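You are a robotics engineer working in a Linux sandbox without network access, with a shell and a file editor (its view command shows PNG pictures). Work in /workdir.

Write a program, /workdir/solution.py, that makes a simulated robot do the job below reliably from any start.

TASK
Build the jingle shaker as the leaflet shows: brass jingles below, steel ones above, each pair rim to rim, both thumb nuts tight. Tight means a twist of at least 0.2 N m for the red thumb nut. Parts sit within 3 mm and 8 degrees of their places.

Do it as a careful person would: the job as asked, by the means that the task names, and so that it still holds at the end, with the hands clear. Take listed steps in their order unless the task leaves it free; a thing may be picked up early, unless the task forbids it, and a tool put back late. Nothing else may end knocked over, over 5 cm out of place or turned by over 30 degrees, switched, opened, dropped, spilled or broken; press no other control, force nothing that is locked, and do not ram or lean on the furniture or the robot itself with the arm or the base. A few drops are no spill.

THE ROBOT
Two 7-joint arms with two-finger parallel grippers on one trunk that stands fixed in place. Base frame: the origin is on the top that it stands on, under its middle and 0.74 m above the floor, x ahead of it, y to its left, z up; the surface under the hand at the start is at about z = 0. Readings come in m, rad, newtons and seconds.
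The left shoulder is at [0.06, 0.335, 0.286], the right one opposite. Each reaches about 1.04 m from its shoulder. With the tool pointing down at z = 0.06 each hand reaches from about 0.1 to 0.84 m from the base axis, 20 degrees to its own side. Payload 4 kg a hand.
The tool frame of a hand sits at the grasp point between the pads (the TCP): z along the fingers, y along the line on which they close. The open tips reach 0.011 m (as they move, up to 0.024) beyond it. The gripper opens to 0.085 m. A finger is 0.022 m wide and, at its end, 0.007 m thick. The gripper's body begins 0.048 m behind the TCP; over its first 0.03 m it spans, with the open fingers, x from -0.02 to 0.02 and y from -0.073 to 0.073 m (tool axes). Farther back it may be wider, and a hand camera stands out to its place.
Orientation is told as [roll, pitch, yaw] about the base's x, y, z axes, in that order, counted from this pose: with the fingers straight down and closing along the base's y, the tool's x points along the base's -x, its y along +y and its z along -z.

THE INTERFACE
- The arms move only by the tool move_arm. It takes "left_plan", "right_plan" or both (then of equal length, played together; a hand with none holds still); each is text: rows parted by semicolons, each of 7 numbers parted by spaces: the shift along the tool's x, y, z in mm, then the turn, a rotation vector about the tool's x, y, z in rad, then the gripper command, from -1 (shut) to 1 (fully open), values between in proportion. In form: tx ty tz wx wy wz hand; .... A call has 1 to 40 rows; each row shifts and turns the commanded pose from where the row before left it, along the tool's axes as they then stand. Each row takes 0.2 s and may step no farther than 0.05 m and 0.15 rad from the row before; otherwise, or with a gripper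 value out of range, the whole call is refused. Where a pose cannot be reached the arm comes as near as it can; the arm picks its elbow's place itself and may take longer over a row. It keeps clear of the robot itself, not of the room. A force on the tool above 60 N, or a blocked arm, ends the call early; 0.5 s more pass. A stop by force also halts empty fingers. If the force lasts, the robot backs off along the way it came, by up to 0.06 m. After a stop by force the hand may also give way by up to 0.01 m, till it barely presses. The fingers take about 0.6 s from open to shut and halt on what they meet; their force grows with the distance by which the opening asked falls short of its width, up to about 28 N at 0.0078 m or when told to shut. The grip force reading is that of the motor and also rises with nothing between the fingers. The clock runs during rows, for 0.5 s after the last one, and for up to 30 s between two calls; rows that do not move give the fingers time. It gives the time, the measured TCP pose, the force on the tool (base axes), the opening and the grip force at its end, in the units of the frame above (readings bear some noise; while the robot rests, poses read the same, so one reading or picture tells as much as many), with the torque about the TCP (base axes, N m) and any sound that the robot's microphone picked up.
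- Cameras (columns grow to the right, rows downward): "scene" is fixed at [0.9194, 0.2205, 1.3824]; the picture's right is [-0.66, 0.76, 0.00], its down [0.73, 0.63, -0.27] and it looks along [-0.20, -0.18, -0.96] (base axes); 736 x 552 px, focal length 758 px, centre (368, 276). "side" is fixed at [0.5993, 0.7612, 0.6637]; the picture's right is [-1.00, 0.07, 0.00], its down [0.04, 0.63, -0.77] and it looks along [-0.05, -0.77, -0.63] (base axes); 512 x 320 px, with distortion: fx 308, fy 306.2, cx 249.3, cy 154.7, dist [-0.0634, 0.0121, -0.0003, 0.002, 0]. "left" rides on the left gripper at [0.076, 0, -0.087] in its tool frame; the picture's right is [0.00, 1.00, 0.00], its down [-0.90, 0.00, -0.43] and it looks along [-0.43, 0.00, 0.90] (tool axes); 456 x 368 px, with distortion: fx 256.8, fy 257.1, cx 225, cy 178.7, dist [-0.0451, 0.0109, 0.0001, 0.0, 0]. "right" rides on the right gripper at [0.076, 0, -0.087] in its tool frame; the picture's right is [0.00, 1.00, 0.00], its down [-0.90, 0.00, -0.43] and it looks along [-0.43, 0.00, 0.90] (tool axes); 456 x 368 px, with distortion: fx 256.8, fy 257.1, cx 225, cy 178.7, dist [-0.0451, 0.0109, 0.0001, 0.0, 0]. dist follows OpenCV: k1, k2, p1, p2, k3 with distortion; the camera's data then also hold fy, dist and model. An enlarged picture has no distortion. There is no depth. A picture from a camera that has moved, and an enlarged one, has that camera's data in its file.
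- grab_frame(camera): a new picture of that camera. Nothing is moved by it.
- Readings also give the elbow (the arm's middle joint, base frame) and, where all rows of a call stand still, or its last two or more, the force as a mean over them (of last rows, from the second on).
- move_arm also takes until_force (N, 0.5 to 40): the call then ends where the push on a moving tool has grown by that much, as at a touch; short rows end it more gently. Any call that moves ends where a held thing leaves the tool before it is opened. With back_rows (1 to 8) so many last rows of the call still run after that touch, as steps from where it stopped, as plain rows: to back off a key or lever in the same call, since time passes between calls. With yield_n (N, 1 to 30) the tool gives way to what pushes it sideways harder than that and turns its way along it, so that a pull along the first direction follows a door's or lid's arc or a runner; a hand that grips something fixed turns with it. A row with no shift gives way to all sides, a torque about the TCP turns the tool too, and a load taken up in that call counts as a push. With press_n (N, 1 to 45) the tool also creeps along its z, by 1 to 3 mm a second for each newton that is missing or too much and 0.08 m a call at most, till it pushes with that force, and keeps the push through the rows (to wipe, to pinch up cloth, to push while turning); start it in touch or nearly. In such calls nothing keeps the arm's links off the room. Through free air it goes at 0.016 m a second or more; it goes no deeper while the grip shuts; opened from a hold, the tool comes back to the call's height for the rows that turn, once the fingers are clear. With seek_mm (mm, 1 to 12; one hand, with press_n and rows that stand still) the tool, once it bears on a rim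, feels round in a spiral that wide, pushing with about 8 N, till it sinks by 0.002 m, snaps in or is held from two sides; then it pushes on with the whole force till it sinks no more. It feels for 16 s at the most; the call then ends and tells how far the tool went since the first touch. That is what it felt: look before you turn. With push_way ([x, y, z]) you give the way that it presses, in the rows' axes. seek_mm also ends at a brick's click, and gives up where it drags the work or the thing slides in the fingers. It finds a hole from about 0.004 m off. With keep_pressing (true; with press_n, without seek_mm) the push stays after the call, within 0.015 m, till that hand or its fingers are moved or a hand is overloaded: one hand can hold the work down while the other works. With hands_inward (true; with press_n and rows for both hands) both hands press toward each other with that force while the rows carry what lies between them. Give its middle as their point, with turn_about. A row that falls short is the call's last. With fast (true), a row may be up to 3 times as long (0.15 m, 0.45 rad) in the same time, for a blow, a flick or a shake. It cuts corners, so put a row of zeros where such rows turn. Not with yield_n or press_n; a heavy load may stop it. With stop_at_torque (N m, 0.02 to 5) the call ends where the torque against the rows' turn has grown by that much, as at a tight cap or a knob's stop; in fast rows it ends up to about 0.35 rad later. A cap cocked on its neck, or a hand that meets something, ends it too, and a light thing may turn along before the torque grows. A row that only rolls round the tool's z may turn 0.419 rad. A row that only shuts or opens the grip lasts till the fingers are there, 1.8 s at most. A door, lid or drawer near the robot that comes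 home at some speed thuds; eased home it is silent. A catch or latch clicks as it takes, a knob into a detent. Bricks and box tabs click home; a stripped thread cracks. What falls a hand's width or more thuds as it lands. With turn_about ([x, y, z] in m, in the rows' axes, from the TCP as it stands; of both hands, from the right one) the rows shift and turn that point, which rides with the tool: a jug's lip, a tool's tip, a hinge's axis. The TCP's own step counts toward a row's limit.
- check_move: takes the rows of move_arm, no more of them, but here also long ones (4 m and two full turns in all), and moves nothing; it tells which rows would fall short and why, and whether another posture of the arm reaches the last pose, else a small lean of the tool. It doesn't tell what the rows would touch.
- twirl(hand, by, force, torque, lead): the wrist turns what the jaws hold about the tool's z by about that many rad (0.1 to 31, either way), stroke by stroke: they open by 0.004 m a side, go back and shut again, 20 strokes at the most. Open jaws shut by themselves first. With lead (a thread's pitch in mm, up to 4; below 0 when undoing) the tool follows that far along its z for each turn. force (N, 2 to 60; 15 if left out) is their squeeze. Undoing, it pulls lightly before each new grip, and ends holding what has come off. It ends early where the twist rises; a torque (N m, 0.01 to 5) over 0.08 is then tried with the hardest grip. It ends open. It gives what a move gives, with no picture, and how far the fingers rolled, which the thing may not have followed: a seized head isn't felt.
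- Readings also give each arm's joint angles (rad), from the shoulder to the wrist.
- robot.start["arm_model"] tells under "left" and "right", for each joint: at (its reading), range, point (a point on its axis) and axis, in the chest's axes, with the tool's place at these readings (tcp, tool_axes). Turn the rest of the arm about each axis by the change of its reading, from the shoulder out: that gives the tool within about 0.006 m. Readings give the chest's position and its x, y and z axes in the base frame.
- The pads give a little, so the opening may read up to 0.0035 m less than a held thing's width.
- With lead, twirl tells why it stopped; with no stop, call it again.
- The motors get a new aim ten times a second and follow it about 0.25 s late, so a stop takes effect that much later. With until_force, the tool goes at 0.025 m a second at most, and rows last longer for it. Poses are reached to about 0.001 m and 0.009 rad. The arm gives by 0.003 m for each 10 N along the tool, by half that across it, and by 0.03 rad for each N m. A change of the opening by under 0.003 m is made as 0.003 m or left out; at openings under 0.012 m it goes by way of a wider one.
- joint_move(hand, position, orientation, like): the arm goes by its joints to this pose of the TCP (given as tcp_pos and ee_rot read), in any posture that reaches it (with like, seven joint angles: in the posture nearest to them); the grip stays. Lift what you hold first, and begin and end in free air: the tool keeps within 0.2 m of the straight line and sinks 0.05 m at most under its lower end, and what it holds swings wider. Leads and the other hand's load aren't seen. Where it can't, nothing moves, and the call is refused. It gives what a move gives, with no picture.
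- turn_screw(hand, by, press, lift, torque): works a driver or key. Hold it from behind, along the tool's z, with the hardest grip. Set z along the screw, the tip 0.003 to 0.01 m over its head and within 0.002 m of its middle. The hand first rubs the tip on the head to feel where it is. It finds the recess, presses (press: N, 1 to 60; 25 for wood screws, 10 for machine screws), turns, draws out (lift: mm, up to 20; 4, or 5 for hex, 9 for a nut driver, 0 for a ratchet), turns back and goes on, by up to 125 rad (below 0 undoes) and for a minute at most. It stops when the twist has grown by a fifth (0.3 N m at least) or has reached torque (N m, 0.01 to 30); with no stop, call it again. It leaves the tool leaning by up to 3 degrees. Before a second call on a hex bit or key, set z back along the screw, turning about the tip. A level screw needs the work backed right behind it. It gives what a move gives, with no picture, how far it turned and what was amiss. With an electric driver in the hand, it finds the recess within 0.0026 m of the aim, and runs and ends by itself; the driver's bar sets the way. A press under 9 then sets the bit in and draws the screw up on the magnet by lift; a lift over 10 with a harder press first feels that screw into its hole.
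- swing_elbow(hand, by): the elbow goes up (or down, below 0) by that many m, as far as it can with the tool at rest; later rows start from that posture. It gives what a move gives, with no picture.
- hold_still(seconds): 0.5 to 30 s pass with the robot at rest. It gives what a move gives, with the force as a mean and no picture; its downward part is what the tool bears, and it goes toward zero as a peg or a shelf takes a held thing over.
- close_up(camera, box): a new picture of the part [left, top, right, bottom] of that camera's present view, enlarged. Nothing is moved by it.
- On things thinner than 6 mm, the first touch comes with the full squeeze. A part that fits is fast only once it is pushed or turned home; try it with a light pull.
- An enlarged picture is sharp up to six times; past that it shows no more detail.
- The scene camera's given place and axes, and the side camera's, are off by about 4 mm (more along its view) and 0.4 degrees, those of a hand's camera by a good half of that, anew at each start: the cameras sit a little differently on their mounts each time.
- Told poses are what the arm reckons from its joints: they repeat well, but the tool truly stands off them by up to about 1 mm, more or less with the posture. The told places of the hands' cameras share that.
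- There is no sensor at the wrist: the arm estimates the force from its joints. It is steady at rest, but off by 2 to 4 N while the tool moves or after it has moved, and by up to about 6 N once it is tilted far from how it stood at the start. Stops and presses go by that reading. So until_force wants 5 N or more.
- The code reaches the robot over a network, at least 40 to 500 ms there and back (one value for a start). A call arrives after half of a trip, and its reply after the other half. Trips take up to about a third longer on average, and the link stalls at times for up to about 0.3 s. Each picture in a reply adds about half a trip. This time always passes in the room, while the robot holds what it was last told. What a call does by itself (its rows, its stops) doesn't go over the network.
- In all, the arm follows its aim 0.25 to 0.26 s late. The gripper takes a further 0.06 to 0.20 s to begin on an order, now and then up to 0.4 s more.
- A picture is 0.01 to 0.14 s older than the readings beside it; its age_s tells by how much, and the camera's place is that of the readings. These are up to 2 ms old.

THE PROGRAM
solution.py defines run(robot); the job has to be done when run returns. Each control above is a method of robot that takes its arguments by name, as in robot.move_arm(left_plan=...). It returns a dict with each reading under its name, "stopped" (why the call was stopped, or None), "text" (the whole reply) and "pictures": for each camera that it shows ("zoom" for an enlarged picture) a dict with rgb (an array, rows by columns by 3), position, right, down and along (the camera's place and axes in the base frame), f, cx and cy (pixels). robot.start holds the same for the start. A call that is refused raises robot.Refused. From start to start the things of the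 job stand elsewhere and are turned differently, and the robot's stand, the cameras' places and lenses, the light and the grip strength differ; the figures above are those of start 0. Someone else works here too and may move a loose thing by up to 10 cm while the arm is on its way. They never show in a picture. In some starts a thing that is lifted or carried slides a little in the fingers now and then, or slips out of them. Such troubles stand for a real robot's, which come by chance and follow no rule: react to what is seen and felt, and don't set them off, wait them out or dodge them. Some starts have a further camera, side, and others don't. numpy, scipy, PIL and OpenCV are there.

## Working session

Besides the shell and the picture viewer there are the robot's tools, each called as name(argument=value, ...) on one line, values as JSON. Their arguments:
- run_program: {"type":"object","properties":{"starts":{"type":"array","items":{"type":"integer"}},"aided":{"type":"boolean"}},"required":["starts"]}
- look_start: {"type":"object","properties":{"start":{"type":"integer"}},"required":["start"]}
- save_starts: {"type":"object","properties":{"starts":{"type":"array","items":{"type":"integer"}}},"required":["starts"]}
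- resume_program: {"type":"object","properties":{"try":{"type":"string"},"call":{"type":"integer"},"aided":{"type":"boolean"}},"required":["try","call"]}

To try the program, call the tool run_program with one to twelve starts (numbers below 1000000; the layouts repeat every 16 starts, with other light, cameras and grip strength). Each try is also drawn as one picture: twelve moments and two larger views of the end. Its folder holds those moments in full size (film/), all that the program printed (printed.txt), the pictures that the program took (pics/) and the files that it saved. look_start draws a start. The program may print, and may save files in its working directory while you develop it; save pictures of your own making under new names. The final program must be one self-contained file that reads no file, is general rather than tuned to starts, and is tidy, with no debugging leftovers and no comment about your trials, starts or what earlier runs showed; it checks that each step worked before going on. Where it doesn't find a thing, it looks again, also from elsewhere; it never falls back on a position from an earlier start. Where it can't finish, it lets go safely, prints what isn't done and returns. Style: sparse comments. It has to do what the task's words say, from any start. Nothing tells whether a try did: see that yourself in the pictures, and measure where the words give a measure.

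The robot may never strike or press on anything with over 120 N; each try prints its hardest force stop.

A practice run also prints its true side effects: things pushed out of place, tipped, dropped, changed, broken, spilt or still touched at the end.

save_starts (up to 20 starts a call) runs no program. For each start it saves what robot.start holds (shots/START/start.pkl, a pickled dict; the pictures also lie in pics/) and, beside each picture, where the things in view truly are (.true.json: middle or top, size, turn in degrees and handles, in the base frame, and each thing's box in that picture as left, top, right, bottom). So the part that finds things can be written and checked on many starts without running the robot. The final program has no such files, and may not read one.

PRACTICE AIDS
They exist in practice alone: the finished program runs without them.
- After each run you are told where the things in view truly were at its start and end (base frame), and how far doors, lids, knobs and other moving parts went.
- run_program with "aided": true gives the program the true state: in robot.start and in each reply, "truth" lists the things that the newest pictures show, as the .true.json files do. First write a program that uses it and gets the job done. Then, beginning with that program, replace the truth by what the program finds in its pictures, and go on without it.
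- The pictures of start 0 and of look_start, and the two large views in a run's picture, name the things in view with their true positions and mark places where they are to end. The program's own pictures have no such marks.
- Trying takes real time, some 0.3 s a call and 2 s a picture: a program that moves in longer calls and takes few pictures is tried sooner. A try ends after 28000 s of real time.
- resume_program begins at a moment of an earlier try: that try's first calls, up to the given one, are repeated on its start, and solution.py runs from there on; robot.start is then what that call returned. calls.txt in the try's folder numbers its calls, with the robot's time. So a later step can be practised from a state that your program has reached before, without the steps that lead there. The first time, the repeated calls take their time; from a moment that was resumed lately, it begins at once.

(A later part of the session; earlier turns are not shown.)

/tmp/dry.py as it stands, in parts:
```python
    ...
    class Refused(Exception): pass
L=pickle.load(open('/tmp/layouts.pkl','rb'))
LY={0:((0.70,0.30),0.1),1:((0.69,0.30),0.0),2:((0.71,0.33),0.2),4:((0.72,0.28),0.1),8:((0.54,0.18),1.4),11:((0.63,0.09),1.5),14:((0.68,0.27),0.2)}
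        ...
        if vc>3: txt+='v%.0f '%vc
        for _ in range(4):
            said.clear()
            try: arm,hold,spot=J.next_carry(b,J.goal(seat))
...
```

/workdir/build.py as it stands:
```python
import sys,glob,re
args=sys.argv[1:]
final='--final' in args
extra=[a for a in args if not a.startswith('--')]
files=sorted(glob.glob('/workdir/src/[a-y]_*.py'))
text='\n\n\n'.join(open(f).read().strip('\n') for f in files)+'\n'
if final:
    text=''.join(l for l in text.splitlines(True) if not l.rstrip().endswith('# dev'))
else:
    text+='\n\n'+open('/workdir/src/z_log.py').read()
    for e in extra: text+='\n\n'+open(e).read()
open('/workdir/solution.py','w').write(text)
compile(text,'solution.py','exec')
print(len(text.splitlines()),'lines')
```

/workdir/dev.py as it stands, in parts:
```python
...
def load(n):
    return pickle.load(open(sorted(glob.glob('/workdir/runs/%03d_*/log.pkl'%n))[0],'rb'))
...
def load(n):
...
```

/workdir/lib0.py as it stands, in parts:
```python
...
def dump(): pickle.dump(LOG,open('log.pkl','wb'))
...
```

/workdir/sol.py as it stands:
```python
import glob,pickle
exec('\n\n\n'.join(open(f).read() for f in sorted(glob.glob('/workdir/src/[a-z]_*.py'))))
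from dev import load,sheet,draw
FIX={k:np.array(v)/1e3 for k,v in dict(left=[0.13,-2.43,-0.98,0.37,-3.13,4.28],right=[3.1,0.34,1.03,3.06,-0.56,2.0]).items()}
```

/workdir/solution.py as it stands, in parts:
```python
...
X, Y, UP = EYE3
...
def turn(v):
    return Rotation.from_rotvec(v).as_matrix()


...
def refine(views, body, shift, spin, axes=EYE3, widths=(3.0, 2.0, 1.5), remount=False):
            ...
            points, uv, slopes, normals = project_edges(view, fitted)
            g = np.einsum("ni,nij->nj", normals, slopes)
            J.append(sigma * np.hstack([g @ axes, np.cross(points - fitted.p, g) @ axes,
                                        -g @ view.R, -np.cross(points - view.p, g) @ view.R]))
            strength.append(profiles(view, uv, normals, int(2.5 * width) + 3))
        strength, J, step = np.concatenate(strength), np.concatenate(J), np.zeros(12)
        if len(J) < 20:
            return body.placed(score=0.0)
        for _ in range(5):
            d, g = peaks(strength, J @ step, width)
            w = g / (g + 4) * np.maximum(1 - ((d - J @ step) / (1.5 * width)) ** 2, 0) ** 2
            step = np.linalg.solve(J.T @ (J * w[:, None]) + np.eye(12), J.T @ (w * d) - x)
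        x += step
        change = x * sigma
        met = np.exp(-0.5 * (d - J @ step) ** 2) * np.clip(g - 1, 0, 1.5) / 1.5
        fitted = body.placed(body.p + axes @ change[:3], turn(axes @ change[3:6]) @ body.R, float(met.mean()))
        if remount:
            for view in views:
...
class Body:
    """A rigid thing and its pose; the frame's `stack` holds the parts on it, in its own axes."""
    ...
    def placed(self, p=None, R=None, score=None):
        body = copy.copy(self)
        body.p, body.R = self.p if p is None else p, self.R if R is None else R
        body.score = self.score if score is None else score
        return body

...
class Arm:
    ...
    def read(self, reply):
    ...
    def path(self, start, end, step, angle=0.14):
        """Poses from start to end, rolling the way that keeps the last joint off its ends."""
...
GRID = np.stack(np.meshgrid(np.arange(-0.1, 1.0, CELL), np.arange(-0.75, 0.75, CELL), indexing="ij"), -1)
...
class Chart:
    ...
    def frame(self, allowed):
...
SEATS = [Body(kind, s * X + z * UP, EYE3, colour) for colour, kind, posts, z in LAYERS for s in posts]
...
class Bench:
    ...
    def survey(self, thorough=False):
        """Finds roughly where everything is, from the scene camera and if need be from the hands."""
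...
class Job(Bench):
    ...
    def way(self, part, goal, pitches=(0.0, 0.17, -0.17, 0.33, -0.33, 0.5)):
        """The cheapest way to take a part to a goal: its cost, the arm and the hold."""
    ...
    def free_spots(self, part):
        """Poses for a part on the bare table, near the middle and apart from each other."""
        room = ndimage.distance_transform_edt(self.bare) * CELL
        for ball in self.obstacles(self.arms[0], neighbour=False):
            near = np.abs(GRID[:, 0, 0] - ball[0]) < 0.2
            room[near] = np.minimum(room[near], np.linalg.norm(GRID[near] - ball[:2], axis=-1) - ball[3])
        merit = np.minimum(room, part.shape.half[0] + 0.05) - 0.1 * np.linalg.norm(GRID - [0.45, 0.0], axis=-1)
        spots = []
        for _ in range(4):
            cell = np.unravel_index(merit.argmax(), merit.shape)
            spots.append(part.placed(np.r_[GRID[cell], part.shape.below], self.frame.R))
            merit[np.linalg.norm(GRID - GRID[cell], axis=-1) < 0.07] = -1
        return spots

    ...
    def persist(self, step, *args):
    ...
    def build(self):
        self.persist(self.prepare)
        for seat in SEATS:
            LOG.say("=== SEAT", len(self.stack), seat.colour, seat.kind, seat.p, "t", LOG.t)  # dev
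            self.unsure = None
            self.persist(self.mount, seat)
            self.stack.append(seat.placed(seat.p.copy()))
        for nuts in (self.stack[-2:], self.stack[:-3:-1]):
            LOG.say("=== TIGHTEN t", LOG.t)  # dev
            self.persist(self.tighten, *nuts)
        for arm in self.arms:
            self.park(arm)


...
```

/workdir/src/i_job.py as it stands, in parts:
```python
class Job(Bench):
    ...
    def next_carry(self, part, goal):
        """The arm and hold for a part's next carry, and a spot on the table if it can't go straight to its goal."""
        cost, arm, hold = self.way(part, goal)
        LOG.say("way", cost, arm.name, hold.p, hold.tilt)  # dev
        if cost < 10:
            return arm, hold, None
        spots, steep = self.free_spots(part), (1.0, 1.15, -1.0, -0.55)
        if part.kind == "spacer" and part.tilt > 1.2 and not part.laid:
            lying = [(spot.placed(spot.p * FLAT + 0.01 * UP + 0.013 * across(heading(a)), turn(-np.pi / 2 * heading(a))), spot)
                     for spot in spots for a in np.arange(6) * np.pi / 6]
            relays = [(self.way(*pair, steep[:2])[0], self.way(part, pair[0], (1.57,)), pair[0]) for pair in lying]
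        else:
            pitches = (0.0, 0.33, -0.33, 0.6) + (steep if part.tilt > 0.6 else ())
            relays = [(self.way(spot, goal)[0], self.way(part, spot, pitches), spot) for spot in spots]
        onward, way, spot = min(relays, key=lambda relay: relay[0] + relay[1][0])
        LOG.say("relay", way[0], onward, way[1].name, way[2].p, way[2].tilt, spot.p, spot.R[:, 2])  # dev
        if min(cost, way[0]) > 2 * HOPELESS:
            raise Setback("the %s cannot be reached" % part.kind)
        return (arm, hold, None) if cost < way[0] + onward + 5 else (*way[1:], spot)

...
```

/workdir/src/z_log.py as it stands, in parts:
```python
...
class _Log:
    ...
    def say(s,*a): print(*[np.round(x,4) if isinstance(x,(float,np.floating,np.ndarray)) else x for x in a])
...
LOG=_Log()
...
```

```bash
cd /workdir; cat > ed.py <<'E'
def sub(f,a,b,c=1):
    f='/workdir/src/'+[x for x in __import__('os').listdir('/workdir/src') if x.startswith(f)][0]
    s=open(f).read(); assert a in s,(f,a); open(f,'w').write(s.replace(a,b,c))
def between(f,a,b,new):
    f='/workdir/src/'+[x for x in __import__('os').listdir('/workdir/src') if x.startswith(f)][0]
    s=open(f).read(); i=s.index(a); j=s.index(b,i) if b else len(s); open(f,'w').write(s[:i]+new+s[j:])
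E
python - <<'E'
from ed import *
sub('i_','(1.0, 1.15, -1.0, -0.55)','(1.0, 1.15, -0.55, -0.7)')
sub('i_','self.way(*pair, steep[:2])','self.way(*pair, steep)')
sub('i_','        for _ in range(4):\n            cell =','        for _ in range(5):\n            cell =')
sub('i_','np.linalg.norm(GRID - [0.45, 0.0], axis=-1)','np.linalg.norm(GRID - [0.52, 0.0], axis=-1)')
sub('i_','''        self.persist(self.prepare)
        for seat in SEATS:
''','''        self.persist(self.prepare)
        for seat in SEATS[len(self.stack):]:
            LOG.state(self)  # dev
''')
sub('i_','''            LOG.say("=== TIGHTEN t", LOG.t)  # dev
''','''            LOG.say("=== TIGHTEN t", LOG.t); LOG.state(self)  # dev
''')
open('src/z_log.py','a').write('''def _state(s,J):
    d=dict(t=s.t,mounts=[a.mount for a in J.arms],frame=(J.frame.p,J.frame.R),n=len(J.stack),scene=J.scene_mount,rests=J.rests,leaflet=J.leaflet)
    pickle.dump(d,open('state_%02d_%d.pkl'%(len(J.stack),s.t),'wb'))
_Log.state=_state
''')
open('resume.py','w').write('''import sys,glob,re
# usage: python resume.py RUN SEAT [index]  -> builds solution.py that resumes there
run,seat=int(sys.argv[1]),int(sys.argv[2]); k=int(sys.argv[3]) if len(sys.argv)>3 else 0
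import pickle,os
d=glob.glob('/workdir/runs/%03d_*'%run)[0]
f=sorted(glob.glob(d+'/state_%02d_*.pkl'%seat),key=os.path.getmtime)[k]; st=pickle.load(open(f,'rb'))
calls=[l.split() for l in open(d+'/calls.txt') if l[0].isdigit()]
c=[int(l[0]) for l in calls if abs(float(l[1])-st['t'])<0.06 and l[3]=='move_arm']
print('try',os.path.basename(d),'call',c)
open('/tmp/extra.py','w').write("""
def _prep(self):
    st=pickle.load(open(%r,'rb'))
    for a,m in zip(self.arms,st['mounts']): a.mount=m; a.hazards=st['leaflet'][st['leaflet'][:,2]>0.1]
    self.frame=Body('frame',*st['frame']); self.frame.stack=self.stack; self.stack+=[s.placed(s.p.copy()) for s in SEATS[:st['n']]]
    self.scene_mount,self.rests,self.leaflet=st['scene'],st['rests'],st['leaflet']
    self.survey()
Job.prepare=_prep
"""%f)
os.system('python /workdir/build.py /tmp/extra.py')
''')
import pickle,numpy as np
from sol import *
L=pickle.load(open('/tmp/layouts.pkl','rb'))[0]
pickle.dump(dict(t=610.7,mounts=[np.array([-0.5674,-2.2855,-1.0438,0.8584,-0.454,2.2687])/1e3,np.array([2.7904,0.1472,0.822,1.3918,0.7547,0.8555])/1e3],frame=(np.array([0.4971,-0.024,0]),turn(UP*np.radians(-33.7))),n=16,scene=np.array([0.3527,-6.3645,-2.6434,-4.5266,1.6533,1.0427])/1e3,rests=L['rests'],leaflet=L['leaflet']),open('runs/013_start0/state_16_610.pkl','wb'))
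E
python /tmp/dry.py "[0,1,11,14]" | sed 's/c:r[0-9.p]* //g; s/d:r[0-9.p]* //g'; python resume.py 13 16
```

```text
0 cal [0.1 0.  0.1 0.1 0.1 0.1] s:l0.0 s:l0.2p0.17 r:l0.0 s:l0.0 s:(172)l2.0p1.57>(97)r8.4p0.70>r0.0 r:l0.0 n:l0.0 n:r0.4p0.17 [(np.float64(0.3), 'left'), (np.float64(0.1), 'right')] t14
1 cal [0.1 0.1 0.1 0.1 0.1 0.1] s:l0.0 s:l0.0 r:l0.1 s:l0.0 s:(165)l2.5p1.57>(58)r8.8p0.55>l0.0 r:l0.1 n:l0.0 n:l0.0 [(np.float64(0.2), 'left'), (np.float64(0.5), 'right')] t14
11 cal [0.2 0.  0.2 0.3 0.6 0.5] s:l0.1p0.17 s:(124)l2.3p1.57>(246)l6.8p1.00>l0.1p0.17 r:l0.1 d:l0.5p0.33 s:l0.0 s:l0.1p0.17 r:l0.1 n:l0.0 n:l1.2p0.33 [(np.float64(1.0), 'right'), (np.float64(1.5), 'left')] t15
14 cal [0.1 0.1 0.1 0.1 0.  0.1] s:l0.0 s:l0.0 r:l0.1 s:l0.0 s:(147)l2.5p1.57>(34)r9.4p0.55>l0.0 r:l0.1 n:l0.0 n:l0.2p0.17 [(np.float64(0.2), 'right'), (np.float64(0.1), 'left')] t14
1557 lines
try 013_start0 call [437]
```

resume_program(try="013_start0", call=437)

```text
start 0: the program ran to its end; ended at 1863 s after 405 calls; force stops 0; side effects: none; picture: runs/014_start0/film.png
truly, at the start (base frame, m): shaker frame middle [0.533, -0.049, 0.051], turned -34.0 degrees; brass jingle middle [0.696, -0.418, 0.025], turned -178.0 degrees; brass jingle middle [0.693, -0.342, 0.025], turned -178.0 degrees; brass jingle middle [0.69, -0.266, 0.025], turned -178.0 degrees; brass jingle middle [0.62, -0.421, 0.021], turned -178.0 degrees; brass jingle middle [0.617, -0.345, 0.021], turned -178.0 degrees; brass jingle middle [0.614, -0.269, 0.021], turned -178.0 degrees; shaker spacer middle [0.548, 0.11, 0.013], turned 4.0 degrees; shaker spacer middle [0.622, 0.264, 0.022], turned -173.0 degrees; yellow shaker rail middle [0.506, 0.308, 0.026], turned -173.0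 degrees; steel jingle middle [0.544, -0.424, 0.025], turned -178.0 degrees; steel jingle middle [0.541, -0.348, 0.025], turned -178.0 degrees; steel jingle middle [0.538, -0.272, 0.025], turned -178.0 degrees; steel jingle middle [0.468, -0.427, 0.021], turned -178.0 degrees; steel jingle middle [0.465, -0.351, 0.021], turned -178.0 degrees; steel jingle middle [0.462, -0.275, 0.021], turned -178.0 degrees
truly, at the end (base frame, m): shaker frame middle [0.534, -0.051, 0.051], turned -38.0 degrees; brass jingle middle [0.543, -0.057, 0.021], turned 174.0 degrees; brass jingle middle [0.498, -0.023, 0.021], turned 176.0 degrees; brass jingle middle [0.453, 0.011, 0.021], turned 174.0 degrees; brass jingle middle [0.543, -0.057, 0.026], turned 174.0 degrees; brass jingle middle [0.498, -0.023, 0.026], turned 175.0 degrees; brass jingle middle [0.453, 0.011, 0.026], turned -179.0 degrees; shaker spacer middle [0.412, 0.043, 0.031], turned -3.0 degrees; shaker spacer middle [0.413, 0.042, 0.067], turned 180.0 degrees; yellow shaker rail middle [0.498, -0.023, 0.049], turned 143.0 degrees; steel jingle middle [0.543, -0.057, 0.057], turned 172.0 degrees; steel jingle middle [0.498, -0.023, 0.057], turned 175.0 degrees; steel jingle middle [0.453, 0.012, 0.057], turned 174.0 degrees; steel jingle middle [0.543, -0.057, 0.062], turned -176.0 degrees; steel jingle middle [0.498, -0.023, 0.062], turned 175.0 degrees; steel jingle middle [0.453, 0.011, 0.062], turned 175.0 degrees
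tback: the nut is not where it was
    l 1830.5 [0.4074 0.0363 0.151 ] e [0. 0. 0.] [0 0 0] F [-0.2  1.4  1.8] Tz -0.03 w 0.0476 0.1 q [ 0.3  0.6 -0.5  1.7  0.4  1.  -1.5] ey 0.26  
  travel left [0.33 0.39 0.36] cost 0.0 1
    l 1834.5 [0.3301 0.3909 0.3594] e [ 0.1  0.9 -0.6] [-1  3 -2] F [1.9 1.5 1.2] Tz 0.02 w 0.0476 0.1 q [-0.6 -0.1 -0.3  1.8 -0.   1.5  0.1] ey 0.32  
survey False (0.8734745979309082, array([ 0.5025, -0.0175,  0.    ]), -0.6681853071795871) True
loose
stances [(np.float64(1005.8), 'left'), (np.float64(105.3), 'left'), (np.float64(180.3), 'left'), (np.float64(2.3), 'left'), (np.float64(17.8), 'left'), (np.float64(0.1), 'right'), (np.float64(0.3), 'right'), (np.float64(0.2), 'right'), (np.float64(0.6), 'right'), (np.float64(0.3), 'right')]
  travel left [0.4073 0.0361 0.1517] cost 0.0 1
    l 1844.1 [0.4074 0.0354 0.1517] e [ 0.1 -0.7  0. ] [-6  3 -1] F [0.4 2.5 0.9] Tz 0.04 w 0.0395 0.0 q [ 0.3  0.6 -0.6  1.7  0.4  1.  -1.5] ey 0.26  
    l 1845.1 [0.4075 0.0358 0.1519] e [ 0.2 -0.3  0.2] [-5  1 -1] F [0.3 2.2 0.7] Tz 0.04 w 0.0395 0.1 q [ 0.3  0.6 -0.6  1.7  0.4  1.  -1.5] ey 0.27  
  FIT nut #75 nut red score 0.27 [407.9  41.1 104.5] d [ 0.6  5.3 -0.6] tilt 2.5 
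Setback: the nut is not where it was
    l 1848.3 [0.4074 0.0357 0.1519] e [-0.1 -0.1  0.1] [ 5 -5  0] F [-0.2  1.7  1.4] Tz -0.01 w 0.0476 0.1 q [ 0.3  0.6 -0.6  1.7  0.4  1.  -1.5] ey 0.26  
  travel left [0.33 0.39 0.36] cost 0.0 1
    l 1852.4 [0.3295 0.3891 0.3628] e [-0.5 -0.9  2.8] [ 6 -2  4] F [-0.5 -0.5  0.4] Tz -0.01 w 0.0476 0.0 q [-0.6 -0.1 -0.3  1.8 -0.   1.5  0.1] ey 0.31  
survey False (0.8723552227020264, array([ 0.5025, -0.0175,  0.    ]), -0.6681853071795871) True
loose
stances [(np.float64(1005.8), 'left'), (np.float64(105.3), 'left'), (np.float64(180.3), 'left'), (np.float64(2.3), 'left'), (np.float64(17.8), 'left'), (np.float64(0.1), 'right'), (np.float64(0.3), 'right'), (np.float64(0.2), 'right'), (np.float64(0.6), 'right'), (np.float64(0.3), 'right')]
  travel left [0.4073 0.0361 0.1517] cost 0.0 1
    l 1861.4 [0.4067 0.036  0.1512] e [-0.6 -0.1 -0.5] [ 3 -1  1] F [0.7 0.  0.4] Tz -0.04 w 0.0395 0.0 q [ 0.3  0.6 -0.6  1.7  0.4  1.  -1.5] ey 0.27  
    l 1862.5 [0.4067 0.0361 0.1517] e [-0.6 -0.   0. ] [ 3 -1  1] F [0.6 0.  0.6] Tz -0.03 w 0.0395 0.2 q [ 0.3  0.6 -0.6  1.7  0.4  1.  -1.5] ey 0.27  
  FIT nut #77 nut red score 0.26 [408.3  41.2 104.5] d [ 0.7  5.3 -0.6] tilt 2.8 
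Setback: the nut is not where it was
Not done: the nut is not where it was
```

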